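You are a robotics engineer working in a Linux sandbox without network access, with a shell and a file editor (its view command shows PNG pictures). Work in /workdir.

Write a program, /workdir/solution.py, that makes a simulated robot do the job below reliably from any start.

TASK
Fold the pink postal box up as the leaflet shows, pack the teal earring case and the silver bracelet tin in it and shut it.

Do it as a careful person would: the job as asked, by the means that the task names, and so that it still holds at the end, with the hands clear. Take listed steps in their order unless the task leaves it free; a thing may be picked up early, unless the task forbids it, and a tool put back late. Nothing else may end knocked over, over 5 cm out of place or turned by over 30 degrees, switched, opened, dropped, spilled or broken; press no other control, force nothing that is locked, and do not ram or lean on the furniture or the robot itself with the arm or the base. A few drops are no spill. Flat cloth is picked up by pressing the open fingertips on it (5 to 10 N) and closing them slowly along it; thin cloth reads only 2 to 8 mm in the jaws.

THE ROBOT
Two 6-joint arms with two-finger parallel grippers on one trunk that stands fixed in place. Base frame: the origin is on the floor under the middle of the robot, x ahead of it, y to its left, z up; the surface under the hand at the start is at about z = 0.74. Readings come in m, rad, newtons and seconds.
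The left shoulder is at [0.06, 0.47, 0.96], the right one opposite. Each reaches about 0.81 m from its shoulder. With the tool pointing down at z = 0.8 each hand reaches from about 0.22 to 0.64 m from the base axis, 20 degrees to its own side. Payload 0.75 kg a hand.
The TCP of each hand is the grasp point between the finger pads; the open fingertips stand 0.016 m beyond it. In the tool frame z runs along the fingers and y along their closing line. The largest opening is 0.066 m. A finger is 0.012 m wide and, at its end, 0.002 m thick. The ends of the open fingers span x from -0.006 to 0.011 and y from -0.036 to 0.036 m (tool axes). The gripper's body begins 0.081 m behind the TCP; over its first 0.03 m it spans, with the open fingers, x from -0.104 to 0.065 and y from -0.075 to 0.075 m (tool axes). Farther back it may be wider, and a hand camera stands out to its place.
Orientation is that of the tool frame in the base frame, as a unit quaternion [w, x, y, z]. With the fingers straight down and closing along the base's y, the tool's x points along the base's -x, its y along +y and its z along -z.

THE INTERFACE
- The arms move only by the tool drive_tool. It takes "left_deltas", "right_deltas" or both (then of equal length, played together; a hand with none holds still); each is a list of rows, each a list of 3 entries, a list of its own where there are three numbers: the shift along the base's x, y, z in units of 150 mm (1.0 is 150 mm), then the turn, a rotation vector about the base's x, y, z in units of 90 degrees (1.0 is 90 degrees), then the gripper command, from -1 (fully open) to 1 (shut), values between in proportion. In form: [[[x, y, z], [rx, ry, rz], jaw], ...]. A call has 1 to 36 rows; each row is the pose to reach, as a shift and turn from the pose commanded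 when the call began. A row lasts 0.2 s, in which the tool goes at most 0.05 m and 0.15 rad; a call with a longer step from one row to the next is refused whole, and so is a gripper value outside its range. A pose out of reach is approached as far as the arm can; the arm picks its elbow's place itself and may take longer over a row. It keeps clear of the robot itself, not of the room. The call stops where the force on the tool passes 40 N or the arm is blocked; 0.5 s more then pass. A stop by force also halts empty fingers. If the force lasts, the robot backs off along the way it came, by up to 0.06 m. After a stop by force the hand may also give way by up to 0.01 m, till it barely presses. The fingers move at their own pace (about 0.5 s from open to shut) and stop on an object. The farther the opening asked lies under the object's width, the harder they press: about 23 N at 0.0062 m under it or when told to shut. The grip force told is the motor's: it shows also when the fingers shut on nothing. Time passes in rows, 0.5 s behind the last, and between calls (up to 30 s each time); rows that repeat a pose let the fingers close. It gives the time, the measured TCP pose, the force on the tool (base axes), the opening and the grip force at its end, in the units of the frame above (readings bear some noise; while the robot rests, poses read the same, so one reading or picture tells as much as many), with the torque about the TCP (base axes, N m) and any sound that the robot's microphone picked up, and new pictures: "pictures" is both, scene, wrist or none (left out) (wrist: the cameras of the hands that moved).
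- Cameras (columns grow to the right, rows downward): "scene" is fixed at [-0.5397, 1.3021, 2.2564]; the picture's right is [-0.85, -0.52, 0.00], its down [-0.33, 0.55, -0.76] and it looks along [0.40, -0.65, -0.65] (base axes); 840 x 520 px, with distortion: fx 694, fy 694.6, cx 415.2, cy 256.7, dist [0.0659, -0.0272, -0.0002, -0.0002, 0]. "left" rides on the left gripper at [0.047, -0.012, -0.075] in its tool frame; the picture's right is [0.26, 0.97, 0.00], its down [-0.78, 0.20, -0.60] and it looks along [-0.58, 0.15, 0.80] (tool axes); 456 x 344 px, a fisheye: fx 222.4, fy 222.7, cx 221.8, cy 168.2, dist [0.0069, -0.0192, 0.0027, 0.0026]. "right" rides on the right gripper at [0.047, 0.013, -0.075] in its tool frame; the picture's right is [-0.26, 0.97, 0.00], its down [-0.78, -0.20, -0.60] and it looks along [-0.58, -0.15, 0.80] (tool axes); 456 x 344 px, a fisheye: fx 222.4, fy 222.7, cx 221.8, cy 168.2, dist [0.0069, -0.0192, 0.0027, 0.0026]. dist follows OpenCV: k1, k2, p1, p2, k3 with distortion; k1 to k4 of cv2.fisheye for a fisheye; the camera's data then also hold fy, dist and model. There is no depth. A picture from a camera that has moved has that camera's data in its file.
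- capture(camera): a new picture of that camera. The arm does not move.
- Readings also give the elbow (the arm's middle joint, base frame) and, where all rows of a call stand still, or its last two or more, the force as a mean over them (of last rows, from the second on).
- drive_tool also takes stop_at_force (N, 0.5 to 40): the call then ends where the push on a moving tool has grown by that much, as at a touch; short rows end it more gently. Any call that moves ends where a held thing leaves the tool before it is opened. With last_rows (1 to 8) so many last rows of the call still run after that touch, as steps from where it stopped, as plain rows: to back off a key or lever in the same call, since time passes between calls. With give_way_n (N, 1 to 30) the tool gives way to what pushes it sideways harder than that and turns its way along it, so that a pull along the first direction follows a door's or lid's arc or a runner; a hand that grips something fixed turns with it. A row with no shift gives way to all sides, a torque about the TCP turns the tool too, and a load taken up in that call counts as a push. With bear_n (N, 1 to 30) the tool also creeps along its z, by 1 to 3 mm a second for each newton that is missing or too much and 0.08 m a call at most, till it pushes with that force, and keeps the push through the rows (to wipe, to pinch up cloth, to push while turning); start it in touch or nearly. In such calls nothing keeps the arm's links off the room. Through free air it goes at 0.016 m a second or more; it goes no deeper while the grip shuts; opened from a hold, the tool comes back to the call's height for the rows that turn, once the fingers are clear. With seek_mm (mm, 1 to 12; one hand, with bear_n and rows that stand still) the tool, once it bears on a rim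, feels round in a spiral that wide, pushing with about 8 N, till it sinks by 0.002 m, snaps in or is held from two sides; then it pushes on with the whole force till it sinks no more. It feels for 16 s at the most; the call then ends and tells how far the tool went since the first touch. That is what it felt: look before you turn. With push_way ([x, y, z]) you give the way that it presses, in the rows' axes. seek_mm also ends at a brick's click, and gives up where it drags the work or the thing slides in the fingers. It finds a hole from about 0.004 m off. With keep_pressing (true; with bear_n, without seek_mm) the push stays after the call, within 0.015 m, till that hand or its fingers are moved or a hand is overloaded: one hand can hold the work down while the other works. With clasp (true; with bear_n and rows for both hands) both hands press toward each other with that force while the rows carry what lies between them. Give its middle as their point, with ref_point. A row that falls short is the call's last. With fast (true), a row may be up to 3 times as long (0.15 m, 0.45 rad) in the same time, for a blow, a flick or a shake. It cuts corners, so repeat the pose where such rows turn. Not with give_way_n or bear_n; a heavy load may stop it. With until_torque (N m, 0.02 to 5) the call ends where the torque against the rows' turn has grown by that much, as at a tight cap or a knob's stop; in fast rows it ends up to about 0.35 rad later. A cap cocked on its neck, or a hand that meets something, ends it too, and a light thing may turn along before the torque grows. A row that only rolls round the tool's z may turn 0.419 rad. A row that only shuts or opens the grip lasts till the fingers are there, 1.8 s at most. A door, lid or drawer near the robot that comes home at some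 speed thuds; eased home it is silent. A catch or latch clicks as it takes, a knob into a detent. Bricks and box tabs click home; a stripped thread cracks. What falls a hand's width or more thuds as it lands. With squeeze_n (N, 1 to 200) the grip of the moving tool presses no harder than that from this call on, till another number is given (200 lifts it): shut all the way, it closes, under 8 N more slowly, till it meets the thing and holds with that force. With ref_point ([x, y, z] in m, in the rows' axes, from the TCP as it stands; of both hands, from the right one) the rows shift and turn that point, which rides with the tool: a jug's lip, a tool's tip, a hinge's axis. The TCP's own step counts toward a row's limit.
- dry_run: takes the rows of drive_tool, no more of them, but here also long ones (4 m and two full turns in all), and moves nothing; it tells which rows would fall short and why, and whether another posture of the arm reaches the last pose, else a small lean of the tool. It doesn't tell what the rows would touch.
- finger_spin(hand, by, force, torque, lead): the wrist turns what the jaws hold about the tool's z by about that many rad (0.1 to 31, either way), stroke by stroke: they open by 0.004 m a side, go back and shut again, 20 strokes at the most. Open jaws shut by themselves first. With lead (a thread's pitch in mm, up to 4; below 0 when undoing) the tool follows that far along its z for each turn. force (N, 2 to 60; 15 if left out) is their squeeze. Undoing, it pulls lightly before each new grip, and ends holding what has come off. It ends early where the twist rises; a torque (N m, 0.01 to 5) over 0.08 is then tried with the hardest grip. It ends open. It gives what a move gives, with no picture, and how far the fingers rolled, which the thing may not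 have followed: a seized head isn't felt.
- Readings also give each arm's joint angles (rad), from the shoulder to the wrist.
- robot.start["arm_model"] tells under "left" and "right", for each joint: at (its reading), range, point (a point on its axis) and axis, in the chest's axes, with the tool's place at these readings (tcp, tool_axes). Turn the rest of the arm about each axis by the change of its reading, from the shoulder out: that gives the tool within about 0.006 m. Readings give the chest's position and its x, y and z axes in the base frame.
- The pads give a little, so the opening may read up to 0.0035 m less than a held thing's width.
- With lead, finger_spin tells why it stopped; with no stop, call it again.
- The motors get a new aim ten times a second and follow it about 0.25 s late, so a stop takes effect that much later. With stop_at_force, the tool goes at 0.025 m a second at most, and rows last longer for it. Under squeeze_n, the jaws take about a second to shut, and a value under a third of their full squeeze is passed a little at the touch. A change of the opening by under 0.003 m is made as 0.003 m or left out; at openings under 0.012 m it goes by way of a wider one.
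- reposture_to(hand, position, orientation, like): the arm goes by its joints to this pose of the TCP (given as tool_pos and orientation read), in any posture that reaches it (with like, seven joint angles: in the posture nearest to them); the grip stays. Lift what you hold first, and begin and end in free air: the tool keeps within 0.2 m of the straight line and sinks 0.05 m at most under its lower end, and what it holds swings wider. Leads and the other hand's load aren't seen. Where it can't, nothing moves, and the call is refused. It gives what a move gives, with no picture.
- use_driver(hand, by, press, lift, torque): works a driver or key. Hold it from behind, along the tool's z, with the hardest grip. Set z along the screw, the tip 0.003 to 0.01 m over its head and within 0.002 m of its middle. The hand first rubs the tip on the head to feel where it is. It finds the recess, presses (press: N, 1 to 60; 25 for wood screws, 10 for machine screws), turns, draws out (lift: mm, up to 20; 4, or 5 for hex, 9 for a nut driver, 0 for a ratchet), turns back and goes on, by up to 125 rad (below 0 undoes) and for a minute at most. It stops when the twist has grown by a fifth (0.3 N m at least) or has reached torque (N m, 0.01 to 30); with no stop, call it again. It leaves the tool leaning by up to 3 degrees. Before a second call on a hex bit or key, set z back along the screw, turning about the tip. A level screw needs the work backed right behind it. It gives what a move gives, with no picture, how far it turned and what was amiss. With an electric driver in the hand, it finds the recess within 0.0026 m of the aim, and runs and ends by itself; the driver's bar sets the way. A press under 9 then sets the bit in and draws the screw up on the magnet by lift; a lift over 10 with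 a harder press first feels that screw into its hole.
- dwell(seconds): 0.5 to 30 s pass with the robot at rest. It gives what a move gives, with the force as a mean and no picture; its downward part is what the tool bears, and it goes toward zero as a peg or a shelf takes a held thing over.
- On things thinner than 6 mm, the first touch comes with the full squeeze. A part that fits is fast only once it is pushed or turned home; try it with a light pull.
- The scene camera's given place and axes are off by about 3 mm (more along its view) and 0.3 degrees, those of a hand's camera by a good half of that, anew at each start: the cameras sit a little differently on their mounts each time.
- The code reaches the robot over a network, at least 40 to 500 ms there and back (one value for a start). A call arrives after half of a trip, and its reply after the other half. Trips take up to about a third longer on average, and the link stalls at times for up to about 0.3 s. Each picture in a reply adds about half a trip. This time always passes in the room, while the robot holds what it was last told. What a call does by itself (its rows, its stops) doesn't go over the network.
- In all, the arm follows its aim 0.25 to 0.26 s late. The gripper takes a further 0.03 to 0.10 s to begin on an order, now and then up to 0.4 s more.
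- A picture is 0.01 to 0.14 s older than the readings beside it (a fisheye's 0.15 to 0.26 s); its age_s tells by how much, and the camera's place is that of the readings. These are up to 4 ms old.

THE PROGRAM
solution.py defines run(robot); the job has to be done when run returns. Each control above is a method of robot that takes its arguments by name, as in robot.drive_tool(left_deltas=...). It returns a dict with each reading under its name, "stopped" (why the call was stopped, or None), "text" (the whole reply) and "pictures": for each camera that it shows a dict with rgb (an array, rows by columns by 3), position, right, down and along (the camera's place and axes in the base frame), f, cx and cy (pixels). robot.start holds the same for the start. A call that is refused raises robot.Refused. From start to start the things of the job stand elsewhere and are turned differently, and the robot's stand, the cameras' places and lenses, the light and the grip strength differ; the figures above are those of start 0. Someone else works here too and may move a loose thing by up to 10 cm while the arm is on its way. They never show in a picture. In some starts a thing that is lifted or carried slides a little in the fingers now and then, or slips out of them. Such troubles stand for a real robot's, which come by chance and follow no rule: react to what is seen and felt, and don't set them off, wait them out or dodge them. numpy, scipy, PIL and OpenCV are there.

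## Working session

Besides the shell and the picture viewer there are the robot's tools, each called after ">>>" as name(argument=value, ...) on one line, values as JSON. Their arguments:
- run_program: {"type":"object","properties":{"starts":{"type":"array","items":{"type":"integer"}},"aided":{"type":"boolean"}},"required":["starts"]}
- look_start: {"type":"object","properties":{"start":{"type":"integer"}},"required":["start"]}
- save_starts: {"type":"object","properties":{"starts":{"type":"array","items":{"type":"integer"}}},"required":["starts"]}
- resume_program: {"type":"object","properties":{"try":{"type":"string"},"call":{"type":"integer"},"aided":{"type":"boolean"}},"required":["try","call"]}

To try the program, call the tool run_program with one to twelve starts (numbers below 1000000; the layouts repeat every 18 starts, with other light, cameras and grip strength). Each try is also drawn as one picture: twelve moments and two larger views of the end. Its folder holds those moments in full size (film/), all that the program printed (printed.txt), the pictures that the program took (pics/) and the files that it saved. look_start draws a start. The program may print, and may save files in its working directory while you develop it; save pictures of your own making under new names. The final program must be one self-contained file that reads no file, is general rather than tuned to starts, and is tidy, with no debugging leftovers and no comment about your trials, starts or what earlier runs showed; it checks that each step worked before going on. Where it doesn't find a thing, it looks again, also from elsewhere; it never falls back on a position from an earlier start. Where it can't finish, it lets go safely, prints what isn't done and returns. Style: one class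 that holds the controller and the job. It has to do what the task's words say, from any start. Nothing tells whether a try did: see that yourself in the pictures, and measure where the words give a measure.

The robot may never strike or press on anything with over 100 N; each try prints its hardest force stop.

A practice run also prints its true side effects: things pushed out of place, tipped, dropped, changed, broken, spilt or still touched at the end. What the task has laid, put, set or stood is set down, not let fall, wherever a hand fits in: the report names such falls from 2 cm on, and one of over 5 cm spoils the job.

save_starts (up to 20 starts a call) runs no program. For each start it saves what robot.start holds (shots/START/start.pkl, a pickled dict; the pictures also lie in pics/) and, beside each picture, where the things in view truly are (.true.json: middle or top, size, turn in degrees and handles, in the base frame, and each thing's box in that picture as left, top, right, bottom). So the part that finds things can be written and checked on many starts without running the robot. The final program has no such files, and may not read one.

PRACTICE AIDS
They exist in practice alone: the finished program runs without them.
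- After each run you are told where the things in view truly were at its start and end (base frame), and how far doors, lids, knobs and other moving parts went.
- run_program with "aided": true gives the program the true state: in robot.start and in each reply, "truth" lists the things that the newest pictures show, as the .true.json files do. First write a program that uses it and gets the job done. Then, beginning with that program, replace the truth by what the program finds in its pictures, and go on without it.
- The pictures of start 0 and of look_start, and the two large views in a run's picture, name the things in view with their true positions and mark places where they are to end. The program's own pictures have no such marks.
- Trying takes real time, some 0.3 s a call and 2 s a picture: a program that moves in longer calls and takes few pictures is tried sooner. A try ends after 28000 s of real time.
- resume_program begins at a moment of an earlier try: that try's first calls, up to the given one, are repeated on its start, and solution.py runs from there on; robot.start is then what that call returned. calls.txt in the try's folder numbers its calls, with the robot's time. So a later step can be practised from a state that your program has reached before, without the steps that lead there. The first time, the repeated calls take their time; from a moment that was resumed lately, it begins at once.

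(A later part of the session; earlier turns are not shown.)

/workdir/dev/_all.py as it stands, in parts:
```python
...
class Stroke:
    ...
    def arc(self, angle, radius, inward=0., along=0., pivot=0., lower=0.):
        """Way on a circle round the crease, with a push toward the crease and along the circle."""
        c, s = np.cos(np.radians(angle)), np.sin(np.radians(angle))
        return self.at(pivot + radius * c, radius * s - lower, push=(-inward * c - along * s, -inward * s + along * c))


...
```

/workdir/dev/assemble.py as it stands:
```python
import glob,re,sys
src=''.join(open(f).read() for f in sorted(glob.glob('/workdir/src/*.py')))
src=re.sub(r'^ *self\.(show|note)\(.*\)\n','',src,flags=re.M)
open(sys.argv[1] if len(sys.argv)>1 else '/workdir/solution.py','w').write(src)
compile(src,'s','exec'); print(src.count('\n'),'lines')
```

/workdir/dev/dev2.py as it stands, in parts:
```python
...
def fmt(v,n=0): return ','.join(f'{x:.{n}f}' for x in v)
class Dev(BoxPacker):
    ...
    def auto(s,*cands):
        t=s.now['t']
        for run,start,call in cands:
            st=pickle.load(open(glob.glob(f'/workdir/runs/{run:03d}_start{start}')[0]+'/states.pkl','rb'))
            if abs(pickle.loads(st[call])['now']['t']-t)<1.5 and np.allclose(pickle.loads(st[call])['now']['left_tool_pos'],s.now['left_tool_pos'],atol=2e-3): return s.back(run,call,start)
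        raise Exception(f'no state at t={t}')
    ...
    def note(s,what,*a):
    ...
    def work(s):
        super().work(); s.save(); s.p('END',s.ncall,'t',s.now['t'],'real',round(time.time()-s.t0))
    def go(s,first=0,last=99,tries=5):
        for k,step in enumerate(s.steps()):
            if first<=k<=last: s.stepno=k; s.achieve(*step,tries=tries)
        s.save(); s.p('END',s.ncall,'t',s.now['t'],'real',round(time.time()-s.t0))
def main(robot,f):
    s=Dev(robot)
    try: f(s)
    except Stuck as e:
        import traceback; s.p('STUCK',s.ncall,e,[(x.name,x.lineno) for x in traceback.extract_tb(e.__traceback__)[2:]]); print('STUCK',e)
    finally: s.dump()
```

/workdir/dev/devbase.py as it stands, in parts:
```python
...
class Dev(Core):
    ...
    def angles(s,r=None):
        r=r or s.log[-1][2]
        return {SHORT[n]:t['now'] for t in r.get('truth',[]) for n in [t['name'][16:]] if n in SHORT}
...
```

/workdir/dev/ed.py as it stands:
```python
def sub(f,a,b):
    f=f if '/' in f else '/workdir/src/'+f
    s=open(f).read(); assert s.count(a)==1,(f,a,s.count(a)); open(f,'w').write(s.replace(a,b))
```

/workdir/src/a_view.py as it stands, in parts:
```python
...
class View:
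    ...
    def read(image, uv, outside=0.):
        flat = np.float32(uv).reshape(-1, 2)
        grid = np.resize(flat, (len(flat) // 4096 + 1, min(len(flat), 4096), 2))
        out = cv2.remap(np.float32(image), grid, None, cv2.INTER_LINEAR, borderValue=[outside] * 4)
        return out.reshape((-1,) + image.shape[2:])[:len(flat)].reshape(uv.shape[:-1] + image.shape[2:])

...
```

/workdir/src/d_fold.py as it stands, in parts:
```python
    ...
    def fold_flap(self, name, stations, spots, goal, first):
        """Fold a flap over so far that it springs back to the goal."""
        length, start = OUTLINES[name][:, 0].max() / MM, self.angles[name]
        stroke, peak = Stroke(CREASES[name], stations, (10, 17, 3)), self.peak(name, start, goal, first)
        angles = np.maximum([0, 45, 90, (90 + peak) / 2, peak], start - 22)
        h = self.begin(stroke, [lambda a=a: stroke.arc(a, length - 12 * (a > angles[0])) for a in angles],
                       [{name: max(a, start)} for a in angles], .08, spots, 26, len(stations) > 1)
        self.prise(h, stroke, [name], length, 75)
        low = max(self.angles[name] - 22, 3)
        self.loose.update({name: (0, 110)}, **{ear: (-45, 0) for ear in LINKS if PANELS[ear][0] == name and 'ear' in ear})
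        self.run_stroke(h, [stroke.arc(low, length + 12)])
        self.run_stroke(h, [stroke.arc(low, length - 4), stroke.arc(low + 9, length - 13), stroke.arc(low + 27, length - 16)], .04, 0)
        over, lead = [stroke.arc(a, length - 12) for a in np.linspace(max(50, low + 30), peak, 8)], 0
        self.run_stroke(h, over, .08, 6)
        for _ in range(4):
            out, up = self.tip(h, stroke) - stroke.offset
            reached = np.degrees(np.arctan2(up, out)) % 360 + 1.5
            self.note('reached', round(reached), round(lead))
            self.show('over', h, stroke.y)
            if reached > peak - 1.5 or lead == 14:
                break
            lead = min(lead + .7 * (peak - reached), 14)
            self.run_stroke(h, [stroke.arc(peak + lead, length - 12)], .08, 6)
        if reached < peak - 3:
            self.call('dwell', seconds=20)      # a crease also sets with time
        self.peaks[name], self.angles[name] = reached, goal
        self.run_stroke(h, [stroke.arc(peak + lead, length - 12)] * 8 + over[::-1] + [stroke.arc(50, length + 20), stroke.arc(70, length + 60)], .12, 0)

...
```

```bash
cd /workdir && cat src/e_look.py src/f_job.py src/z_run.py
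```

```text
    # ---------------------------------------------------------------- seeing

    def camera(self, h, q, c=None):
        c = self.calib[h] if c is None else c
        return self.true_pose(h, q, c) @ self.mount[h] @ nudge(c[14:])

    def view(self, h):
        """What hand h's camera shows now, with the robot masked out."""
        pic = (self.now.get('pictures') or {}).get(h) or self.call('capture', camera=h)['pictures'][h]
        q, g = self.ik(h, camera_pose(pic) @ inv(self.mount[h])), OTHER[h]
        view = View(pic, self.camera(h, q), h, q)
        fingers = [apply(self.true_pose(h, q), (FINGER + EY * self.now[h + '_grip_width'] / 2) * [1, k, 1]) for k in (1, -1)]
        balls = list(zip(*self.balls(g, self.tool(g), self.now[g + '_grip_width'])))
        balls += [((PLATFORM[1][0] - x, y, np.mean(PLATFORM, 0)[2]), .025) for x in (.025, .06, .1) for y in np.arange(-.6, .61, .025)]
        if self.load:
            balls.append((apply(self.tool(self.load.hand) @ inv(self.load.grip), EZ * ITEM_HEIGHT / 2), .032))
        view.hide_robot(fingers, *map(np.array, zip(*balls)))
        return view

    @staticmethod
    def match_box(views, angles, middle, span, yaws, cell):
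        pieces = [apply(f, o) for f, o in zip(panel_frames(angles).values(), FINE_OUTLINES)]
        return match(views, [(lambda view: view.card, TABLE, pieces)], middle, span, yaws, cell, .03,
                     views[0].T[:3, 3] - [*middle, TABLE])

    def match_near(self, view, angles, span, turns):
        return self.match_box([view], angles, self.box[:2, 3], span, heading(self.box) + np.radians(np.linspace(-turns, turns, 17)), .004)[0]

    @staticmethod
    def match_leaflet(views):
        """The leaflet is known by its rows of pink drawings and its foot, whose middle is its place."""
        rows = ((.045, (-.1, .1), .07), (.135, (-.15, -.05, .05, .15), .055), (.215, (-.15, -.05, .05, .15), .055))
        layers = [(lambda view: view.card, TABLE + v * np.cos(LEAFLET_LEAN),
                   [oblong(u, v * np.sin(LEAFLET_LEAN), size, .035) for u in us]) for v, us, size in rows]
        layers.append((lambda view: -2 * view.wood, TABLE, [oblong(0, .03, LEAFLET[0], .06)]))
        return match(views, layers, (.55, 0), (.4, .65), np.radians(np.arange(-180, 0, 3)), .007, .025)

    @staticmethod
    def match_pad(views):
        layers = [(quality, TABLE + PAD[2], [oblong(0, 0, *PAD[:2])])
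                  for quality in (lambda view: np.where(view.dark, 1, -view.wood), lambda view: view.teal)]
        return match(views, layers, (.55, 0), (.33, .65), np.radians(np.arange(0, 180, 4)), .005, .025)

    @staticmethod
    def match_desk(views):
        rim = [piece for k in (-.5, .5) for piece in (oblong(k * DESK[0], 0, .008, DESK[1]), oblong(0, k * DESK[1], DESK[0], .008))]
        return match(views, [(View.edginess, TABLE, rim)], (.6, 0), (.25, .45), np.radians(np.arange(-60, 61)), .007, .025)

    def survey(self):
        """Find the blank, the leaflet and the pad, and learn the arms' errors from views of the blank."""
        self.sync({h: self.ik(h, raised(T, max(0, 1.08 - T[2, 3]))) for h in HANDS for T in [self.reading(h)]})
        views = []
        for gazes in (((.3, .22, 20, 28), (.28, .19, 0, 0), (.3, .42, -25, 20), (.3, .42, 0, 0)),
                      ((.36, .45, 40, 10), (.4, .3, -50, 0), (.22, .25, -10, -8), (.3, .42, -10, 35))):
            for x, y, yaw, tilt in gazes:
                aims = {h: pose((x, -SIDE[h] * y, 1.1), turn(EZ, -SIDE[h] * yaw) @ turn(-EY, tilt) @ DOWN) for h in HANDS}
                self.play({h: self.swing(h, [self.ik(h, T)], OPEN) for h, T in aims.items()}, pictures='wrist')
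                views += [self.view(h) for h in HANDS]
            self.box, contrast = self.match_box(views, self.angles, (.45, 0), (.3, .55), np.radians(np.arange(0, 360, 5)), .008)
            if contrast > .5 and self.match_pad(views)[1] > .25 and self.match_leaflet(views)[1] > .25:
                break
        if contrast < .3:
            raise Stuck('the blank is not to be seen')
        self.calibrate([sighting for view in views for sighting in self.sight(view, .006)])
        self.mark_out(views, .035)
        self.study()
        known = self.mark_out(views, .008)
        desk, contrast = self.match_desk(views + [view for view, *_ in self.sightings.pop()[1]])
        self.note('desk', desk[:2, 3].round(3), np.degrees(heading(desk)).round(), round(contrast, 2))
        if contrast > .05 and (np.abs(apply(inv(desk), known))[:, :2] < np.divide(DESK, 2) + .015).all():
            self.desk = ConvexHull(np.r_[known, apply(desk, oblong(0, 0, *np.subtract(DESK, .05)))][:, :2]).equations
        for view in views[-2:]:
            self.lens[view.hand], view.cover = view, view.hidden

    def mark_out(self, views, margin):
        """Note what the hands and the box must keep off. Returns points that must be on the desk."""
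        for view in views:
            view.T = self.camera(view.hand, view.q)
        (self.pad, _), (leaflet, contrast) = self.match_pad(views), self.match_leaflet(views)
        self.note('marks', self.pad, _, leaflet, contrast)
        self.blocks['pad'] = self.pad, -np.r_[PAD[:2], 0] / 2 - margin / 2, np.r_[PAD[:2], .054] / 2 + margin / 2
        corners = [apply(self.box, oblong(0, 0, .19, .14)), apply(self.box, np.outer((-.13, .17), EY)), apply(self.pad, oblong(0, 0, *PAD[:2]))]
        if contrast > .2:
            half = LEAFLET[0] / 2
            self.blocks['leaflet'] = leaflet @ pose(R=rot(-EX * LEAFLET_LEAN)), \
                np.array([-half, 0, 0]) - margin, np.array([half, .17, LEAFLET[1]]) + margin
            corners.append(apply(leaflet, oblong(0, .05, 2 * half, .1)))
        self.desk = ConvexHull(np.concatenate(corners)[:, :2]).equations
        return np.concatenate(corners)

    def viewpoints(self, target, distances):
        """Hand poses (box frame) whose camera has the target in the clear part of its picture."""
        tilt, azimuth, roll, distance = np.array(list(product((5, 20, 35, 50), range(0, 360, 30), range(0, 360, 30), distances))).T
        R = turn(EZ, azimuth) @ turn(EY, tilt) @ DOWN @ turn(EZ, roll)
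        T = pose(target - R @ unit([-.35, 0, 1]) * distance[:, None], R)
        return self.task(np.stack([T, raised(T, -.03)], 1), np.zeros(len(T)), np.full(2, OPEN), [{}, {}], 0)

    def study(self):
        """Calibrate on close views of the flat blank from postures that differ much; it must lie still meanwhile."""
        for _ in range(3):
            sightings, spots = [], self.viewpoints(np.array([0, .03, 0]), (.13, .16, .2))
            for h in HANDS:
                self.park(OTHER[h])
                i, cost = self.ranked(h, self.box, spots)
                poses = self.box @ spots.paths[i[cost < cost[0] + 1], 0]
                q, chosen = self.ik(h, poses) * [2, 2, 2, 1, 1, .5], [0]
                for _ in range(6):
                    chosen.append(np.linalg.norm(q[:, None] - q[chosen], axis=2).min(1).argmax())
                for k in sorted(chosen, key=lambda k: q[k, 5]):
                    self.travel(h, poses[k], OPEN, pictures='wrist')
                    sightings += self.sight(self.view(h), .004)
            if sightings:
                view, seen, _ = max(sightings[:4], key=lambda sighting: np.linalg.det(sighting[2]))
                self.travel(view.hand, self.true_pose(view.hand, view.q), OPEN, pictures='wrist')
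                again = self.sight(self.view(view.hand), .004)
                shift = [gap(v.T @ inv(s), view.T @ inv(seen))[:2] for v, s, _ in again]
                self.note('still', shift, [s[0].hand[0] for s in sightings])
                if again and np.linalg.norm(shift) < .005:
                    return self.calibrate(sightings)
            for h in HANDS:
                self.park(h)
            self.box = self.match_box([self.view(h) for h in HANDS], self.angles, self.box[:2, 3], .15,
                                      heading(self.box) + np.radians(np.arange(-45, 46, 3)), .006)[0]
        raise Stuck('the blank cannot be measured')

    def sight(self, view, off):
        """Where the flat blank shows a view's camera to have stood (box frame), and the weight of that."""
        doubt = np.r_[[1e-5] * (len(NAMES) + 2), [off] * 3, [6 * off] * 3]
        fit = max((fit_box([view], box, self.angles, doubt) for box in (self.box, self.match_near(view, self.angles, .05, 9))),
                  key=lambda fit: fit.score)
        self.note('sight', view, fit)
        if fit.share < .6 or fit.count < 40:
            return []
        seen = inv(fit.box) @ fit.cameras[0]
        floor = np.array([.0007] * 3 + [.002] * 3) * max(1, seen[2, 3] / .25) ** 2
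        spread = np.linalg.inv(fit.info[-6:, -6:] - .99 * np.diag(doubt[-6:] ** -2)) + np.diag(floor ** 2)
        return [(view, seen, np.linalg.inv(np.linalg.cholesky(spread)))]

    def calibrate(self, sightings):
        """Fit the errors of both arms, and the blank's place, to the sightings of this and of earlier places."""
        self.sightings.append((self.box, sightings))
        scale = np.r_[CALIB_DOUBT, CALIB_DOUBT, [.05, .05, .2] * len(self.sightings)]

        def unpack(x):
            steps = (x * scale)[40:].reshape(-1, 3)
            return dict(zip(HANDS, (x * scale)[:40].reshape(2, 20))), [slid(box, s) for (box, _), s in zip(self.sightings, steps)]

        def errors(x):
            calib, boxes = unpack(x)
            return np.concatenate([x] + [weight @ gap(self.camera(view.hand, view.q, calib[view.hand]), box @ seen)
                                         for box, (_, group) in zip(boxes, self.sightings) for view, seen, weight in group])

        fit = least_squares(errors, np.zeros(len(scale)), loss='soft_l1', f_scale=2, max_nfev=12)
        self.calib, boxes = unpack(fit.x)
        self.box = boxes[-1]
        self.note('calib', fit.fun[len(scale):])

    def doubt(self, slack, loose, views=0):
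        """How far the box's place, its angles and the cameras may be off."""
        angles = [12 if name in loose else 2 if self.angles[name] and name not in self.locked else .01 for name in LINKS]
        return np.r_[slack, slack, 6 * slack, np.radians(angles), ([.0015] * 3 + [.007] * 3) * views]

    @staticmethod
    def try_angles(views, best, name, low, high, doubt):
        for guess in np.linspace(low, high, int((high - low) / 20) + 2):
            if abs(guess - best.angles[name]) > 12:
                best = max(best, fit_box(views, best.box, {**best.angles, name: guess}, doubt), key=lambda fit: fit.score)
        return best

    def estimate(self, views, box, angles, slack, wary=False):
        """The box's pose and angles that fit the views best. Loose creases are tried over their whole range;
        so are, if wary, those that move a panel whose edges do not show where they should."""
        doubt = self.doubt(slack, self.loose, len(views))
        best = fit_box(views, box, angles, doubt)
        for name, (low, high) in self.loose.items():
            best = self.try_angles(views, best, name, low, high, doubt)
        for name in LINKS if wary and best.share > .5 else ():
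            moved = [panel for panel in best.misfits if name in lineage(panel)]
            if moved and name not in self.locked:
                fit = self.try_angles(views, best, name, -30 * ('ear' in name), 100, self.doubt(slack, [name, *moved, *self.loose], len(views)))
                self.note('wary', name, round(fit.score - best.score), round(fit.angles[name]))
                best = fit if fit.score > best.score + 12 else best
        rolled = best.angles['top'] + best.angles['inner']       # two creases too close to be told apart
        best.angles.update(top=rolled / 2, inner=rolled / 2)
        return best

    def look(self, h, slack=.004):
        """Take the box's pose as hand h sees it; that cancels what is left of the arm's error."""
        view = self.view(h)
        fit = self.estimate([view], self.box, self.angles, slack)
        self.note('look', [view], fit)
        if fit.share < .55:
            other = self.estimate([view], self.match_near(view, self.angles, .13, 40), self.angles, .01)
            self.note('other', round(other.share, 2), round(other.score - fit.score), gap(other.box, self.box)[:2].round(3))
            if other.share > fit.share + .15 and other.score > fit.score + 25 and np.linalg.norm(gap(other.box, self.box)) > .015 \
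                    or fit.share < .25 and fit.count > 40 * fit.share and len(self.mishaps[h]) < 2:
                raise Stuck('the box is not where it was')
        if fit.share > .3:
            self.box = view.T @ inv(fit.cameras[0]) @ fit.box
            self.angles.update({name: fit.angles[name] for name in self.loose})

    def overlook(self, distances, hands):
        """Views of the hands from where the box's place and its loose creases show best."""
        frames, known = box_frames(self.box, self.angles), np.diag(self.doubt(.002, self.loose) ** -2.)
        middles = {name: apply(f, o.mean(0)) for name, f, o in zip(NAMES, frames, FINE_OUTLINES)}
        spots = self.viewpoints(apply(inv(self.box), np.mean([middles[name] for name in ['floor', *self.loose]], 0)), distances)
        for h in hands:
            self.let_go(h)
        order = sorted(hands, key=lambda h: self.tool(h)[2, 3])
        for h in order:
            i, cost = (a[:500:8] for a in self.ranked(h, self.box, spots))
            poses, infos = self.box @ spots.paths[i, 0], []
            if h == order[-1]:
                cost = cost + 4 * self.crowding(h, poses[:, None], OPEN, OTHER[h], self.tool(OTHER[h])[None], OPEN)[:, 0]
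            for T in poses:
                *_, ends, J, _ = self.lens[h].slopes(frames, T @ self.mount[h])
                infos.append(known + (J.T * np.where(ends, .1, .03)) @ J)
            k = np.argmax(np.linalg.slogdet(infos)[1] - 3 * cost - .4 * np.abs(self.ik(h, poses) - self.aim[h]).max(1))
            self.travel(h, poses[k], OPEN)
            known = infos[k]
        return [self.view(h) for h in hands]

    def inspect(self, slack=.008, hands=HANDS):
        """Measure the box's place and angles afresh; look again from farther off where it does not show as thought."""
        for distances in ((.16, .21), (.26, .31), (.2, .36)):
            views = self.overlook(distances, hands)
            fit = self.estimate(views, self.box, self.angles, slack, True)
            if fit.share < .7:
                fit = max([fit] + [self.estimate(views, self.match_near(view, angles, .13, 40), angles, .01, True)
                                   for view in views for angles in (self.angles, self.former)], key=lambda fit: fit.score)
            self.note('inspect', views, fit)
            if fit.share > .4:
                self.box, self.angles = fit.box, {name: a if abs(a) > 2.5 else 0. for name, a in fit.angles.items()}
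            if fit.share > .6:
                self.loose = {}
                return
        raise Stuck('the box cannot be made out')

    # ---------------------------------------------------------------- the job

    def recover(self):
        """After a stop: draw both hands back from the card and from each other, and make their commands known again."""
        with suppress(Stuck):
            self.sync({h: self.ik(h, self.reading(h)) for h in HANDS})
        for h in filter(self.held.get, HANDS):
            self.move(h, self.tool(h), push=-12 * EZ)
        for h in sorted(HANDS, key=self.held.get):
            T, self.held[h] = self.tool(h), False
            if self.load and self.load.hand == h:
                self.put_back()
            elif T[2, 3] < TABLE + .2:
                width = min(self.now[h + '_grip_width'] * 1.5 + .012, OPEN)
                self.follow(h, [(U, width, np.zeros(3)) for U in (T, T, raised(T @ pose(-.04 * EZ), .01), raised(T @ pose(-.06 * EZ), .06))])
            else:
                self.move(h, pose(.03 * unit((self.shoulder[h] - T[:3, 3]) * [1, 1, 0])) @ T)
        self.sync(dict(self.aim))

    def attempt(self, what, action):
        """Whether an action ran to its end; if not, the hands are free again."""
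        try:
            action()
            return True
        except Stuck as trouble:
            print(f'{what}: {trouble}')
        for h in HANDS:
            self.mishaps[h].append(inv(self.box) @ self.tool(h))
        for _ in range(3):
            try:
                self.recover()
                return False
            except Stuck as trouble:
                print(f'drawing back: {trouble}')
        raise Stuck('the hands do not come free')

    def achieve(self, what, done, action, tries=5):
        """Do a step, and do it again until it is seen to have worked."""
        self.mishaps = {h: [] for h in HANDS}
        for _ in range(tries):
            if done():
                return
            self.note('step', what)
            self.former = dict(self.angles)
            self.attempt(what, action)
            if not any(self.attempt('looking at the box', self.inspect) for _ in range(3)):
                raise Stuck('the box cannot be made out')
        if not done():
            raise Stuck(f'{what} did not work')

    def steps(self):
        """The leaflet's steps: what is to be done, the test of it, and the action."""
        def reaches(least, *names):
            return lambda: self.bent(*names) >= least

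        far = sorted(((1, '+'), (-1, '-')), key=lambda side: -side[0] * self.box[0, 0])
        for k, mark in far:
            spots = [(-k * x, y, 0) for x in (5, 30, 55) for y in (-40, -20, 0, 20, 40)]
            yield 'raising a side', reaches(84.5, 'side' + mark), \
                partial(self.fold_flap, 'side' + mark, (-40, -20, 0, 20, 40), spots, 89, 153)
        for (_, mark), (ear, least, goal, first) in product(far[::-1], (('back ear', 82, 90, 163), ('front ear', 78, 85, 155))):
            yield 'turning an ear in', reaches(least, ear + mark), partial(self.fold_ear, ear + mark, goal, first)
        yield 'lifting the inner wall', reaches(11, 'front', 'top', 'inner'), self.lift_inner
        rolled = reaches(255, 'front', 'top', 'inner')
        yield 'locking the inner wall', lambda: bool(self.locked), lambda: self.pinch_front() if rolled() else self.roll_front()
        for k, mark in far:
            spots = [(-k * x, y, 0) for x in (-10, 20, 50) for y in (140, 160, 180, 200, 220)]
            yield 'raising a wing', reaches(88, 'wing' + mark), partial(self.fold_flap, 'wing' + mark, [20 * k], spots, 95, 167)
        spots = [(x, y, 0) for x in (-30, 0, 30) for y in (135, 150, 165)]
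        yield 'raising the flap', reaches(42, 'flap'), partial(self.fold_flap, 'flap', (-30, -15, 0, 15, 30), spots, 52, 104)
        yield 'raising the back wall', reaches(15, 'back'), self.raise_back
        for name in ITEMS:
            yield 'packing the ' + name, partial(self.packed.__contains__, name), partial(self.pack, name)
        yield 'shutting the lid', reaches(174, 'back', 'lid'), lambda: self.press_lid() if reaches(160, 'back', 'lid')() else self.shut()

    def work(self):
        undone = [('finding the blank',), ('folding, packing and shutting the box',)]
        try:
            if not any(self.attempt('finding the blank', self.survey) for _ in range(3)):
                raise Stuck('the blank is not found')
            undone = list(self.steps())
            while undone:
                self.achieve(*undone[0])
                del undone[0]
            print('The box is folded, packed and shut.')
        except Stuck as trouble:
            print(f'Given up: {trouble}. Not done:', ', '.join(step[0] for step in undone))
        for clear in [self.recover] * bool(undone) + [partial(self.park, h) for h in HANDS]:
            try:
                clear()
            except Stuck as trouble:
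                print(f'drawing back: {trouble}')


def run(robot):
    BoxPacker(robot).work()
```

```bash
cd /workdir && cat src/e_pack.py src/e_shut.py; cat d.sh e.sh
```

```text
    # ---------------------------------------------------------------- packing

    def ground(self, P):
        """Height of what lies under points: the box's floor, the pad or the desk."""
        on = [(np.abs(apply(inv(T), P))[..., :2] < half).all(-1)
              for T, half in ((self.box, (.085, .06)), (self.pad, np.divide(PAD[:2], 2)))]
        return TABLE + np.select(on, (CARD, PAD[2]), 0)

    def locate(self, name, view, span):
        """Take an item's pose from a view, if it shows there."""
        (yaws, looks), T = ITEMS[name], self.items.get(name, self.pad)
        for reach, cell in ((span, .002), (.014, .0008)):
            top = self.ground(T[:3, 3]) + ITEM_HEIGHT
            T, contrast = match([view], [(quality, top, pieces) for quality, pieces in looks], T[:2, 3], reach,
                                np.radians(yaws), cell, .004)
        self.note('locate', name, view, T, contrast)
        if contrast > .35:
            self.items[name] = raised(T, self.ground(T[:3, 3]) - TABLE)
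            self.blocks[name] = self.items[name], -np.r_[ITEM_WIDTH, ITEM_WIDTH, 0] / 2, np.r_[ITEM_WIDTH / 2, ITEM_WIDTH / 2, ITEM_HEIGHT]
        return contrast > .35

    def find(self, name):
        """Look for an item where it was last, then round that place from farther off."""
        last = self.items.get(name, self.pad)[:3, 3]
        for distance, offset in [(.22, 0), (.32, 0)] + [(.28, reach * way) for reach in (.09, .2) for way in CIRCLE[::6]]:
            spots = self.viewpoints(apply(inv(self.box), last + offset), (distance,))
            slant = np.linalg.norm(apply(self.box @ spots.paths[:, 0], self.mount['left'][:3, 3])[:, :2] - (last + offset)[:2], axis=1)
            plan = self.choose(self.box, spots._replace(costs=spots.costs + (3 * slant / distance) ** 2))
            if plan.cost < 12:
                self.travel(plan.hand, self.box @ spots.paths[plan.path, 0], OPEN, pictures='wrist')
                view = self.view(plan.hand)
                if {other: self.locate(other, view, .3) for other in ITEMS if other not in self.packed}[name]:
                    return
        raise Stuck(f'the {name} is not to be seen')

    def handling(self, places, grips, costs, touching):
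        """Task of coming down with each of the grips on each of the places (item poses in the box frame)."""
        T = (places[:, None] @ grips).reshape(-1, 4, 4)
        return self.task(np.stack([raised(T, .07), T], 1), costs.ravel(), np.full(2, OPEN), [{}, {}], touching)

    def pack(self, name):
        """Set an item down on the box's floor. One that is gripped more aslant than the box allows
        comes down on an edge and turns flat between the fingers."""
        self.blocks.pop('pad', None)
        self.find(name)
        if self.stowed(name):
            return
        del self.blocks[name]
        lean, ramp = np.array(list(product(range(-50, 51, 10), (0, -7, 7)))).T
        grips = by_tip(EZ * (3 + np.abs(ramp[:, None]) / 2) * MM, turn(EX, ramp) @ DOWN @ turn(EY, lean))
        turns = pose(R=turn(EZ, np.arange(0, 360, 90 if len(ITEMS[name][0]) > 1 else 15)))
        slant = (lean / 50) ** 2 + (ramp / 5) ** 2
        take = self.handling(inv(self.box) @ self.items[name] @ turns, grips, np.zeros((len(turns), len(grips))), .02)
        h = self.choose(self.box, take).hand
        effort = np.full((len(turns), len(grips)), 99.)
        order, cost = self.ranked(h, self.box, take)
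        effort.flat[take.picks[order]] = cost
        change = effort.min(0) + ((lean[:, None] - lean) / 17) ** 2 + 99 * (ramp[:, None] != ramp)
        taken = [T[0, 3] for T in self.packed.values()]
        places = np.array([pose((x, .003, CARD), turn(EZ, yaw)) for yaw in (0, 180)
                           for x in ([np.clip(-np.sign(taken[0]) * .072 + taken[0], -.046, .046)] if taken else (-.036, .036))])
        put = self.handling(places, grips, np.tile(change.min(1) + slant, (len(places), 1)), .02)
        put = put._replace(hands=[h], costs=put.costs - put.costs.min())
        path = self.arrange(put).path
        j = put.picks[path] % len(grips)
        k = change[j].argmin()
        self.note('pack', h, lean[k], lean[j], ramp[k], effort.min(0)[k])
        if effort[:, k].min() > 12:
            raise Stuck(f'the {name} is out of reach')
        self.park(OTHER[h])
        self.take(h, name, turns[effort[:, k].argmin()] @ grips[k])
        self.travel(h, self.box @ raised(put.paths[path, 1], .11), pictures='wrist')
        self.look(h)
        self.set_down(h, self.box @ put.paths[path, 1], grips[j], abs(lean[k] - lean[j]))
        self.find(name)
        self.stowed(name)

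    def stowed(self, name):
        """Count an item as packed if it was seen to lie on the box's floor, clear of the wings' way."""
        T = inv(self.box) @ self.items[name]
        if (np.abs(T[:2, 3] - (0, .004)) < (.054, .03)).all():
            self.packed[name] = T
            del self.blocks[name]
        return name in self.packed

    def take(self, h, name, grip):
        """Look at an item from just above it, grip it and lift it."""
        before = self.items[name]
        self.travel(h, raised(before @ grip, .07), OPEN, pictures='wrist')
        seen = self.locate(name, self.view(h), .05)
        self.blocks.pop(name, None)
        off = gap(self.items[name], before)
        off[5] = (off[5] + np.pi / 4) % (np.pi / 2) - np.pi / 4
        if not seen or np.linalg.norm(off[:2]) > .02 or abs(off[5]) > .25:
            raise Stuck(f'the {name} is not where it was')
        T = shifted(before, off) @ grip
        self.move(h, raised(T, .025))
        self.settle(h)
        self.move(h, T, .04)
        self.settle(h, 2 * MM, 1)
        self.move(h, T, .3, 0., rest=5)
        self.show('grip', h)
        if abs(self.now[h + '_grip_width'] - ITEM_WIDTH) > .008:
            raise Stuck(f'the {name} is not in the fingers')
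        self.load = Load(h, name, T, grip)
        self.move(h, raised(T, .04))

    def set_down(self, h, T, grip, tilt=0):
        """Lower the load to the hand pose T, press it flat and let it go."""
        self.move(h, raised(T, .012 + ITEM_WIDTH * np.sin(np.radians(tilt)) / 2))
        self.settle(h)
        if self.now[h + '_grip_width'] < ITEM_WIDTH - .012:
            raise Stuck(f'the {self.load.name} has slipped out')
        self.move(h, T, .02, push=(0, 0, -3 - tilt / 6), rest=4)
        self.show('down', h)
        self.items[self.load.name], self.load = T @ inv(grip), None
        self.move(h, T, .3, self.now[h + '_grip_width'] + .008, rest=4)
        self.show('free', h)
        self.move(h, raised(T, .11))

    def put_back(self):
        """Set what a hand still holds down where it was taken; what has fallen is sought under the hand."""
        h, name, source, grip = self.load
        if self.now[h + '_grip_width'] > ITEM_WIDTH - .012:
            self.move(h, raised(self.tool(h), .03), width=0.)
            self.travel(h, raised(source, .05))
            self.set_down(h, source, grip)
        else:
            self.items[name], self.load = slid(self.tool(h) @ inv(grip)), None
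            self.move(h, raised(self.tool(h), .08), width=OPEN)

    # ---------------------------------------------------------------- shutting

    def touch(self, stroke, name, s, ramp, width=0., force=0., **angles):
        """Way with a fingertip on a panel's outer face, s mm from its crease, when the box has these angles."""
        F = inv(stroke.frame) @ panel_frames({**self.angles, **angles})[name]
        out, _, up = apply(F, np.array([s, 0, -1.5 if width else -3]) * MM) / MM
        return stroke.at(out, up, ramp, width, force * F[:3:2, 2], -1)

    def press_on(self, ways, speed=.06):
        """Each hand goes to its way against a spring, and beyond it by nearly as much as it is held back now."""
        tracks = {}
        for h, (T, width, push) in ways.items():
            held = np.clip(.85 * (self.true_pose(h, self.aim[h]) - self.tool(h))[:3, 3], -.018, .018)
            steps = self.line(h, [(pose(held) @ self.box @ T, width, self.box[:3, :3] @ push)], speed)
            tracks[h] = steps + steps[-1:] * 2
        self.play(tracks)
        self.note('lack', *[h[0] + fmt((T - inv(self.box) @ self.tool(h))[:3, 3] / MM) for h, (T, *_) in ways.items()])
        self.show('push', h)

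    def shut(self):
        """One hand pushes the lid over and backs the box; the other tucks the flap in and presses the lid home."""
        pusher = Stroke(CREASES['back'], (-15, 0, 15), (0,), range(-30, 31, 10))
        tucker = Stroke(CREASES['front'], (-15, 0, 15), (0, -8, 8))
        on_lid, on_flap, tucker.width = partial(self.touch, pusher, 'lid'), partial(self.touch, tucker, 'flap'), 0.

        def cup(lid):
            """One finger on the lid and the other behind the upright back wall."""
            span = (50 * np.cos(np.radians(lid)) + 10, 50 * np.sin(np.radians(lid)) + 1.5)
            return on_lid(50, np.degrees(np.arctan2(*span)), np.hypot(*span), 4, back=90, lid=lid)

        back, lid, flap = (self.angles[name] for name in ('back', 'lid', 'flap'))
        states = [{'back': max(b, back), 'lid': min(max(l, lid), 50)} for b, l in ((45, 0), (60, 2), (75, 4), (88, 20))]

        def over():
            under = on_lid(110, 55, 20, back=back - 12)
            return [(under[0] @ pose(-.06 * EZ), *under[1:]), under, on_lid(92, 55, 20, back=back - 8)] + [
                on_lid(*way, **state) for way, state in zip(((80, 55, 20), (60, 55, 30, 1), (52, 58, 45, 2), (50, 60, 56, 4)), states)]

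        half, home = {'back': 90, 'lid': 54}, {'back': 90, 'lid': 70, 'flap': 106}
        push = self.stroke_task(pusher, over() + [cup(54), cup(70)], [{}] * 3 + states + [half, home], .1)
        tuck = self.stroke_task(tucker, [tucker.at(3, 50, 50), on_flap(44, 35, **half, flap=flap - 12), on_flap(36, 35, **home)],
                                [half, half, home, {'back': 90, 'lid': 38}], .03)
        plan = self.arrange(push, tuck._replace(coupling=((pusher.grid[push.picks, :1] + tucker.grid[tuck.picks, 0]) / 10) ** 2))
        h, g = plan.hand, OTHER[plan.hand]
        pusher.pick, tucker.pick = push.picks[plan.path], tuck.picks[plan.others[0]]
        self.note('shut', h, pusher.grid[pusher.pick], tucker.grid[tucker.pick])

        self.travel(g, self.box @ tucker.at(45, 110, 30)[0], OPEN, pictures='wrist')
        self.look(g)
        self.run_stroke(g, [tucker.at(20, 50, 50), tucker.at(4, 50, 50)], .1)
        self.settle(g, 2 * MM)
        self.push[g] = self.box[:3, 1] / 2
        self.travel(h, self.box @ over()[0][0], .02)
        self.loose.update(back=(60, 90), lid=(20, 65), flap=(40, 60))
        self.run_stroke(h, over()[1:4], rest=0)
        for way in over()[4:] + [cup(a) for a in (29, 38, 46, 54, 54)]:
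            self.press_on({g: tucker.at(1.5, 50, 50), h: way})
        self.angles.update(back=89., lid=52.)
        self.run_stroke(g, [tucker.at(20, 50, 50)], .015, 0)
        self.show('free', h)
        self.run_stroke(g, [tucker.at(60, 60, 45), tucker.at(90, 130, 30)], .1, 0)
        for bent in (107, 111, 115):
            self.inspect(.006, [g])
            if self.angles['back'] < 80 or self.angles['lid'] < 33:
                raise Stuck('the lid does not come over')
            if self.angles['lid'] < 61:
                self.travel(g, self.box @ raised(on_flap(44, 35)[0], .04), 0.)
                self.run_stroke(g, [on_flap(44, 35, flap=self.angles['flap'] - 12)])
                self.settle(g)
                for r, force, a in ((44, 1, 62), (42, 2, 85), (38, 3, bent)):
                    self.press_on({g: on_flap(r, 35, 0, force, flap=a)}, .04)
            else:
                self.travel(g, self.box @ tucker.at(40, 90, 35)[0], 0.)
                self.run_stroke(g, [tucker.at(10, 72, 35), on_flap(36, 35, 0, 3, flap=bent)], .04)
            self.loose.update(back=(85, 90), lid=(62, 78), flap=(55, 105))
            for lid in [a for a in (46, 52, 57, 62, 68, 73) if a > self.angles['lid']]:
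                self.press_on({h: cup(lid), g: on_flap(min(38, 168 - 2 * lid), 35, 0, 3, lid=lid, flap=bent)})
            self.angles.update(lid=72., flap=100.)
            self.run_stroke(g, [tucker.at(30, 85, 35), tucker.at(70, 130, 30)], .08, 0)
            self.inspect(.006, [g])
            if self.angles['flap'] > 75 and self.bent('back', 'lid') > 153:
                break
            self.loose.update(back=(85, 90), lid=(40, 65), flap=(55, 75))
            self.press_on({h: cup(52)}, .04)
        else:
            raise Stuck('the flap does not go in')
        self.loose.update(back=(85, 90), lid=(55, 95), flap=(40, 100))
        self.travel(g, self.box @ tucker.at(-22, 135, 30)[0], 0.)
        self.run_stroke(g, [tucker.at(-22, 95, 30)], rest=0)
        self.run_stroke(g, [tucker.at(-22, 62, 30, push=(0, -3)), tucker.at(-22, 53, 30, push=(0, -6))], .03, 12)
        self.angles.update(lid=92., flap=86.)
        self.show('down', g)
        self.run_stroke(h, [on_lid(55, 40, 60, back=70, lid=60), on_lid(100, 40, 60, back=55, lid=55)], .08, 0)
        self.run_stroke(g, [tucker.at(-22, 70, 30), tucker.at(-10, 130, 30)], .05, 0)

    def press_lid(self):
        """Press home a lid whose flap is in."""
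        stroke = Stroke(CREASES['front'], (-15, 0, 15), (10, 25, -5))
        task = self.stroke_task(stroke, [stroke.at(-22, up, width=0) for up in (110, 55)], [{}, {'lid': 90}], .03)
        plan = self.arrange(task)
        h, stroke.pick, stroke.width = plan.hand, task.picks[plan.path], 0.
        self.travel(h, self.box @ stroke.at(-22, 135)[0], 0.)
        self.loose.update(back=(60, 90), lid=(55, 95))
        self.run_stroke(h, [stroke.at(-22, 95), stroke.at(-22, 62, push=(0, -3)), stroke.at(-22, 53, push=(0, -8))], .03, 12)
        self.run_stroke(h, [stroke.at(-22, 70), stroke.at(-22, 130)], .05, 0)
        self.angles.update(lid=92., flap=86.)
#!/bin/bash
# d.sh RUN [START] : detail of a run
d=$(ls -d /workdir/runs/$(printf %03d $1)_start${2:-*} | head -1); cut -c1-${W:-175} $d/detail.txt; tail -n 6 $d/printed.txt | cut -c1-200
#!/bin/bash
# e.sh RUN START FROMPATTERN [N lines]
./d.sh $1 $2 | grep -v "sight\|^wary\|^edge" | sed 's/top=90(8.)! inner=\(89\|90\)(9.)!//' | sed -n "/$3/,\$p" | head -${4:-60} | cut -c1-${W:-150}
```

```bash
cd /workdir && nproc && free -g | head -2 && cat > /tmp/x.py <<'EOF'
from ed import sub
sub('d_fold.py','''        low = max(self.angles[name] - 22, 3)
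''','''        low = max(self.angles[name] - 42, 3)
''')
sub('d_fold.py','''[stroke.arc(low, length - 4), stroke.arc(low + 9, length - 13), stroke.arc(low + 27, length - 16)], .04, 0)''',
 '''[stroke.arc(low + a, length - under) for a, under in ((0, 3), (10, 7), (22, 11), (36, 15))], .04, 0)''')
sub('d_fold.py','np.linspace(max(50, low + 30), peak, 8)','np.linspace(low + 47, peak, 8)')
sub('d_fold.py','np.maximum([0, 45, 90, (90 + peak) / 2, peak], start - 22)','np.maximum([0, 45, 90, (90 + peak) / 2, peak], start - 42)')
sub('d_fold.py','''            if reached > peak - 1.5 or lead == 14:''','''            if reached > peak - 1.5 or lead == 14 or np.linalg.norm(self.now[h + '_contact_force']) > 22:''')
sub('d_fold.py','''            lead = min(lead + .7 * (peak - reached), 14)''','''            lead = min(lead + .7 * (peak - reached), lead + 5, 14)''')
sub('d_fold.py','''        for _ in range(4):
            out, up = self.tip''','''        for _ in range(5):
            out, up = self.tip''')
sub('d_fold.py',"self.note('reached', round(reached), round(lead))","self.note('reached', round(reached), round(lead), fmt(self.now[h + '_contact_force']))")
EOF
PYTHONPATH=dev python3 /tmp/x.py && cat > solution.py <<'EOF'
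import sys; sys.path.insert(0,'/workdir/dev')
from dev2 import *
def job(s):
    s.auto((87,31,645),(87,29,510),(87,20,416),(87,23,503),(85,21,480)); s.quiet=['push','free','down']; s.go(14,14,3)
def run(robot): main(robot,job)
EOF
python3 -c "import solution" && python3 -m pyflakes /tmp/_all_*.py 2>&1 | head -5; python3 dev/assemble.py /tmp/sol.py; python3 - <<'EOF'
import ast,builtins,sys
src=open('/tmp/sol.py').read(); t=ast.parse(src)
names={n.id for n in ast.walk(t) if isinstance(n,ast.Name) and isinstance(n.ctx,ast.Load)}
defs={n.id for n in ast.walk(t) if isinstance(n,ast.Name) and not isinstance(n.ctx,ast.Load)}|{n.name for n in ast.walk(t) if isinstance(n,(ast.FunctionDef,ast.ClassDef))}|{a.arg for n in ast.walk(t) if isinstance(n,ast.arguments) for a in n.args+n.kwonlyargs+[x for x in (n.vararg,n.kwarg) if x]}|{(a.asname or a.name) for n in ast.walk(t) if isinstance(n,(ast.Import,ast.ImportFrom)) for a in n.names}|{n.name for n in ast.walk(t) if isinstance(n,ast.ExceptHandler)}
print(names-defs-set(dir(builtins)), len(src.splitlines()))
EOF
```

```text
2
               total        used        free      shared  buff/cache   available
Mem:               3           0           3           0           0           3
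python3.13: No module named pyflakes
1672 lines
set() 1672
```

>>> resume_program(try="087_start31", call=645, aided=true)

```text
start 31: the program ran to its end; ended at 1861 s after 71 calls; force stops 3, the hardest at 40 N; side effects: none; picture: runs/088_start31/film.png
truly, at the start (base frame, m): pink postal box middle [0.318, 0.14, 0.741], turned -131.0 degrees; teal earring case middle [0.663, -0.146, 0.757], turned 71.0 degrees; pink postal box inside top [0.32, 0.139, 0.743], turned -131.0 degrees; silver bracelet tin middle [0.581, -0.108, 0.757], turned 65.0 degrees; pink postal box back wall middle [0.387, 0.081, 0.741], turned to -0.0 degrees (shut 90.0, open 0.0); pink postal box front wall middle [0.25, 0.199, 0.741], turned to -0.0 degrees (shut 90.0, open 0.0); pink postal box right side middle [0.243, 0.053, 0.741], turned to -0.0 degrees (shut 90.0, open 0.0); pink postal box left side middle [0.394, 0.228, 0.741], turned to -0.0 degrees (shut 90.0, open 0.0); pink postal box wall top middle [0.225, 0.221, 0.741], turned to -0.0 degrees (shut 90.0, open 0.0); pink postal box right back ear middle [0.309, -0.005, 0.741], turned to 0.0 degrees (shut 90.0, open 0.0); pink postal box left back ear middle [0.46, 0.17, 0.741], turned to 0.0 degrees (shut 90.0, open 0.0); pink postal box right front ear middle [0.177, 0.11, 0.741], turned to -0.0 degrees (shut 90.0, open 0.0); pink postal box left front ear middle [0.327, 0.285, 0.741], turned to -0.0 degrees (shut 90.0, open 0.0); pink postal box inner wall middle [0.201, 0.241, 0.741], turned to -0.0 degrees (shut 90.0, open 0.0); pink postal box lid middle [0.452, 0.025, 0.741], turned to -0.0 degrees (shut 90.0, open 0.0); pink postal box right lid wing middle [0.387, -0.055, 0.741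], turned to 0.0 degrees (shut 90.0, open 0.0)
truly, at the end (base frame, m): pink postal box right side middle [0.281, 0.107, 0.771], turned to 90.0 degrees (shut 90.0, open 0.0); pink postal box wall top middle [0.382, 0.133, 0.8], turned to 85.1 degrees (shut 90.0, open 0.0); pink postal box right lid wing middle [0.286, 0.1, 0.775], turned to 97.8 degrees (shut 90.0, open 0.0); pink postal box front wall middle [0.383, 0.136, 0.771], turned to 89.5 degrees (shut 90.0, open 0.0); pink postal box inner wall middle [0.381, 0.129, 0.771], turned to 94.1 degrees (shut 90.0, open 0.0); pink postal box right back ear middle [0.289, 0.042, 0.77], turned to 89.5 degrees (shut 90.0, open 0.0); pink postal box lid middle [0.36, 0.071, 0.796], turned to 95.3 degrees (shut 90.0, open 0.0); pink postal box back wall middle [0.341, 0.019, 0.771], turned to 88.0 degrees (shut 90.0, open 0.0); pink postal box left side middle [0.443, 0.049, 0.771], turned to 89.9 degrees (shut 90.0, open 0.0); leaflet middle [0.638, 0.293, 0.873], turned -57.0 degrees; grey order pad middle [0.622, -0.127, 0.744], turned 65.0 degrees
truly, parts that move: pink postal box back wall turns from 90 (shut) to 0 (open) degrees: -0 at the start, -0.7 to 90.5 on the way, 88 at the end; pink postal box front wall turns from 90 (shut) to 0 (open) degrees: -0 at the start, -0.1 to 90.5 on the way, 89.5 at the end; pink postal box right side turns from 90 (shut) to 0 (open) degrees: -0 at the start, -0 to 149.5 on the way, 90 at the end; pink postal box left side turns from 90 (shut) to 0 (open) degrees: -0 at the start, -0 to 153.5 on the way, 89.9 at the end; pink postal box wall top turns from 90 (shut) to 0 (open) degrees: -0 at the start, -0.2 to 97 on the way, 85.1 at the end; pink postal box right back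 ear turns from 90 (shut) to 0 (open) degrees: 0 at the start, -39.1 to 156.2 on the way, 89.5 at the end; pink postal box left back ear turns from 90 (shut) to 0 (open) degrees: 0 at the start, -52.9 to 157.3 on the way, 89.7 at the end; pink postal box right front ear turns from 90 (shut) to 0 (open) degrees: -0 at the start, -31.7 to 154.5 on the way, 89.6 at the end
```

```bash
cd /workdir; ./d.sh 88
```

```text
== shutting the lid #645 t=1732 real=0
slide #645 left 0.1 by -0.06,0.09,24
  look #647 l sh 0.83 n 64 err -1,2,-1,-0.3 
wary #656 back 0 29
wary #656 lid 0 0
  inspect #656  sh 0.87 n 738 err 0,0,0,-0.3 top=90(85)! inner=90(94)!
plan right 0.2 at 0.36,0.08,160
shut #656 right [ 0.  0. 20. -1.] [0. 0. 0. 1.]
  look #657 l sh 0.83 n 187 err -1,3,0,-0.4 
lack #663 l0,2,-1 r0,-1,0
    push  #664 box -0,2,0,-0.8 back=59 front=90 s+=90 s-=89 top=85 eB+=90 eB-=90 eF+=90 eF-=90 inner=94 lid=4 w+=99 w-=95 flap=58 | r 1.3,131.9,91.3 F -1,1,-3 w30
lack #665 l0,1,1 r-1,1,1
    push  #666 box -0,2,0,-0.5 back=76 | r 2.0,100.4,88.6 F 1,3,-1 w45
lack #667 l1,2,1 r1,-1,1
    push  #668 box 1,4,0,-0.8 t2 back=90 front=90 lid=11 | r -0.1,67.8,82.5 F -1,3,2 w56
lack #669 l1,2,1 r1,-2,3
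    push  #670 box -0,4,0,-0.4 t2 lid=25 | r -0.8,57.2,74.4 F 1,5,1 w59
lack #671 l1,2,0 r1,-1,2
    push  #672 box 0,4,0,-0.4 t3 lid=35 | r -0.8,53.8,73.2 F -1,3,1 w59
lack #673 l1,2,0 r0,-3,4
    push  #674 box -1,4,0,-0.2 lid=44 | r -0.8,51.9,69.1 F -1,3,-1 w59
lack #675 l0,1,-0 r-1,0,-2
    push  #676 box -1,3,0,0.0 lid=50 | r -0.6,45.6,71.9 F -1,1,1 w56
lack #677 l0,-0,-0 r-1,0,-1
    push  #678 box -2,2,0,0.0 lid=52 | r -0.7,44.4,71.2 F -1,1,1 w56
    free  #680 box -1,2,0,-0.1 front=90 | r -0.5,44.6,71.3 F -0,-0,1 w56
  inspect #683  sh 0.89 n 226 err 0,2,0,-0.1 top=90(85)! inner=90(94)! back=90(90) lid=52(51) flap=58(58)
lack #686 l-2,-1,-0
    push  #687 box 0,3,0,-0.1 lid=50 flap=63 | l 1.7,-64.4,115.2 F 3,-1,0 w0
lack #688 l1,-0,-0
    push  #689 box 0,3,0,-0.1 flap=85 | l -0.5,-54.8,101.7 F 1,-1,-0 w0
lack #690 l1,1,-1
    push  #691 box 0,3,0,-0.1 flap=105 | l -1.0,-41.6,97.1 F -3,-1,-0 w0
lack #692 r0,0,0 l-3,-2,-0
    push  #693 box -0,3,0,-0.0 back=87 lid=56 | l 2.6,-38.2,96.1 F 4,-3,-1 w0
lack #694 r0,-1,1 l1,-1,-1
    push  #695 box 0,3,0,-0.0 back=86 lid=62 flap=100 | l -1.1,-42.8,87.4 F 6,-3,-1 w0
lack #696 r1,-1,1 l1,-0,1
    push  #697 box 0,3,0,-0.1 lid=68 | l -1.2,-44.9,75.8 F -0,-1,-0 w0
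lack #698 r0,-1,1 l-0,-1,-2
    push  #699 box -0,2,0,-0.0 lid=73 flap=100 | l 0.0,-45.7,72.9 F 2,-2,-1 w0
lack #700 r0,-2,-0 l1,-0,-0
    push  #701 box -1,2,0,-0.1 eB+=89 lid=76 flap=96 | l -1.8,-47.2,71.5 F -2,-1,-1 w0
wary #704 back 0 97
wary #704 lid 0 76
  inspect #704  sh 0.50 n 109 err -3,10,0,-0.1 top=90(85)! inner=90(94)! back=105(86)! lid=69(76)! flap=86(96)!
  inspect #706  sh 0.90 n 202 err 0,2,0,-0.4 top=90(85)! inner=90(94)! back=86(86) lid=78(76) flap=98(96)
    down  #710 box -0,1,0,-0.6 back=88 s-=90 lid=95 w+=98 flap=84 | l 1.4,-39.1,54.5 F 4,-2,6 w0
  inspect #716  sh 0.87 n 332 err -0,2,0,0.1 top=90(85)! inner=90(94)! back=87(88) lid=94(95) flap=68(84)!
END 716 t 1861.2 real 90
```

```bash
cd /workdir && cat > solution.py <<'EOF'
import sys; sys.path.insert(0,'/workdir/dev')
from dev2 import *
def job(s):
    s.quiet=True; s.work()
def run(robot): main(robot,job)
EOF
python3 -c "import solution"
```

```text
(no output)
```

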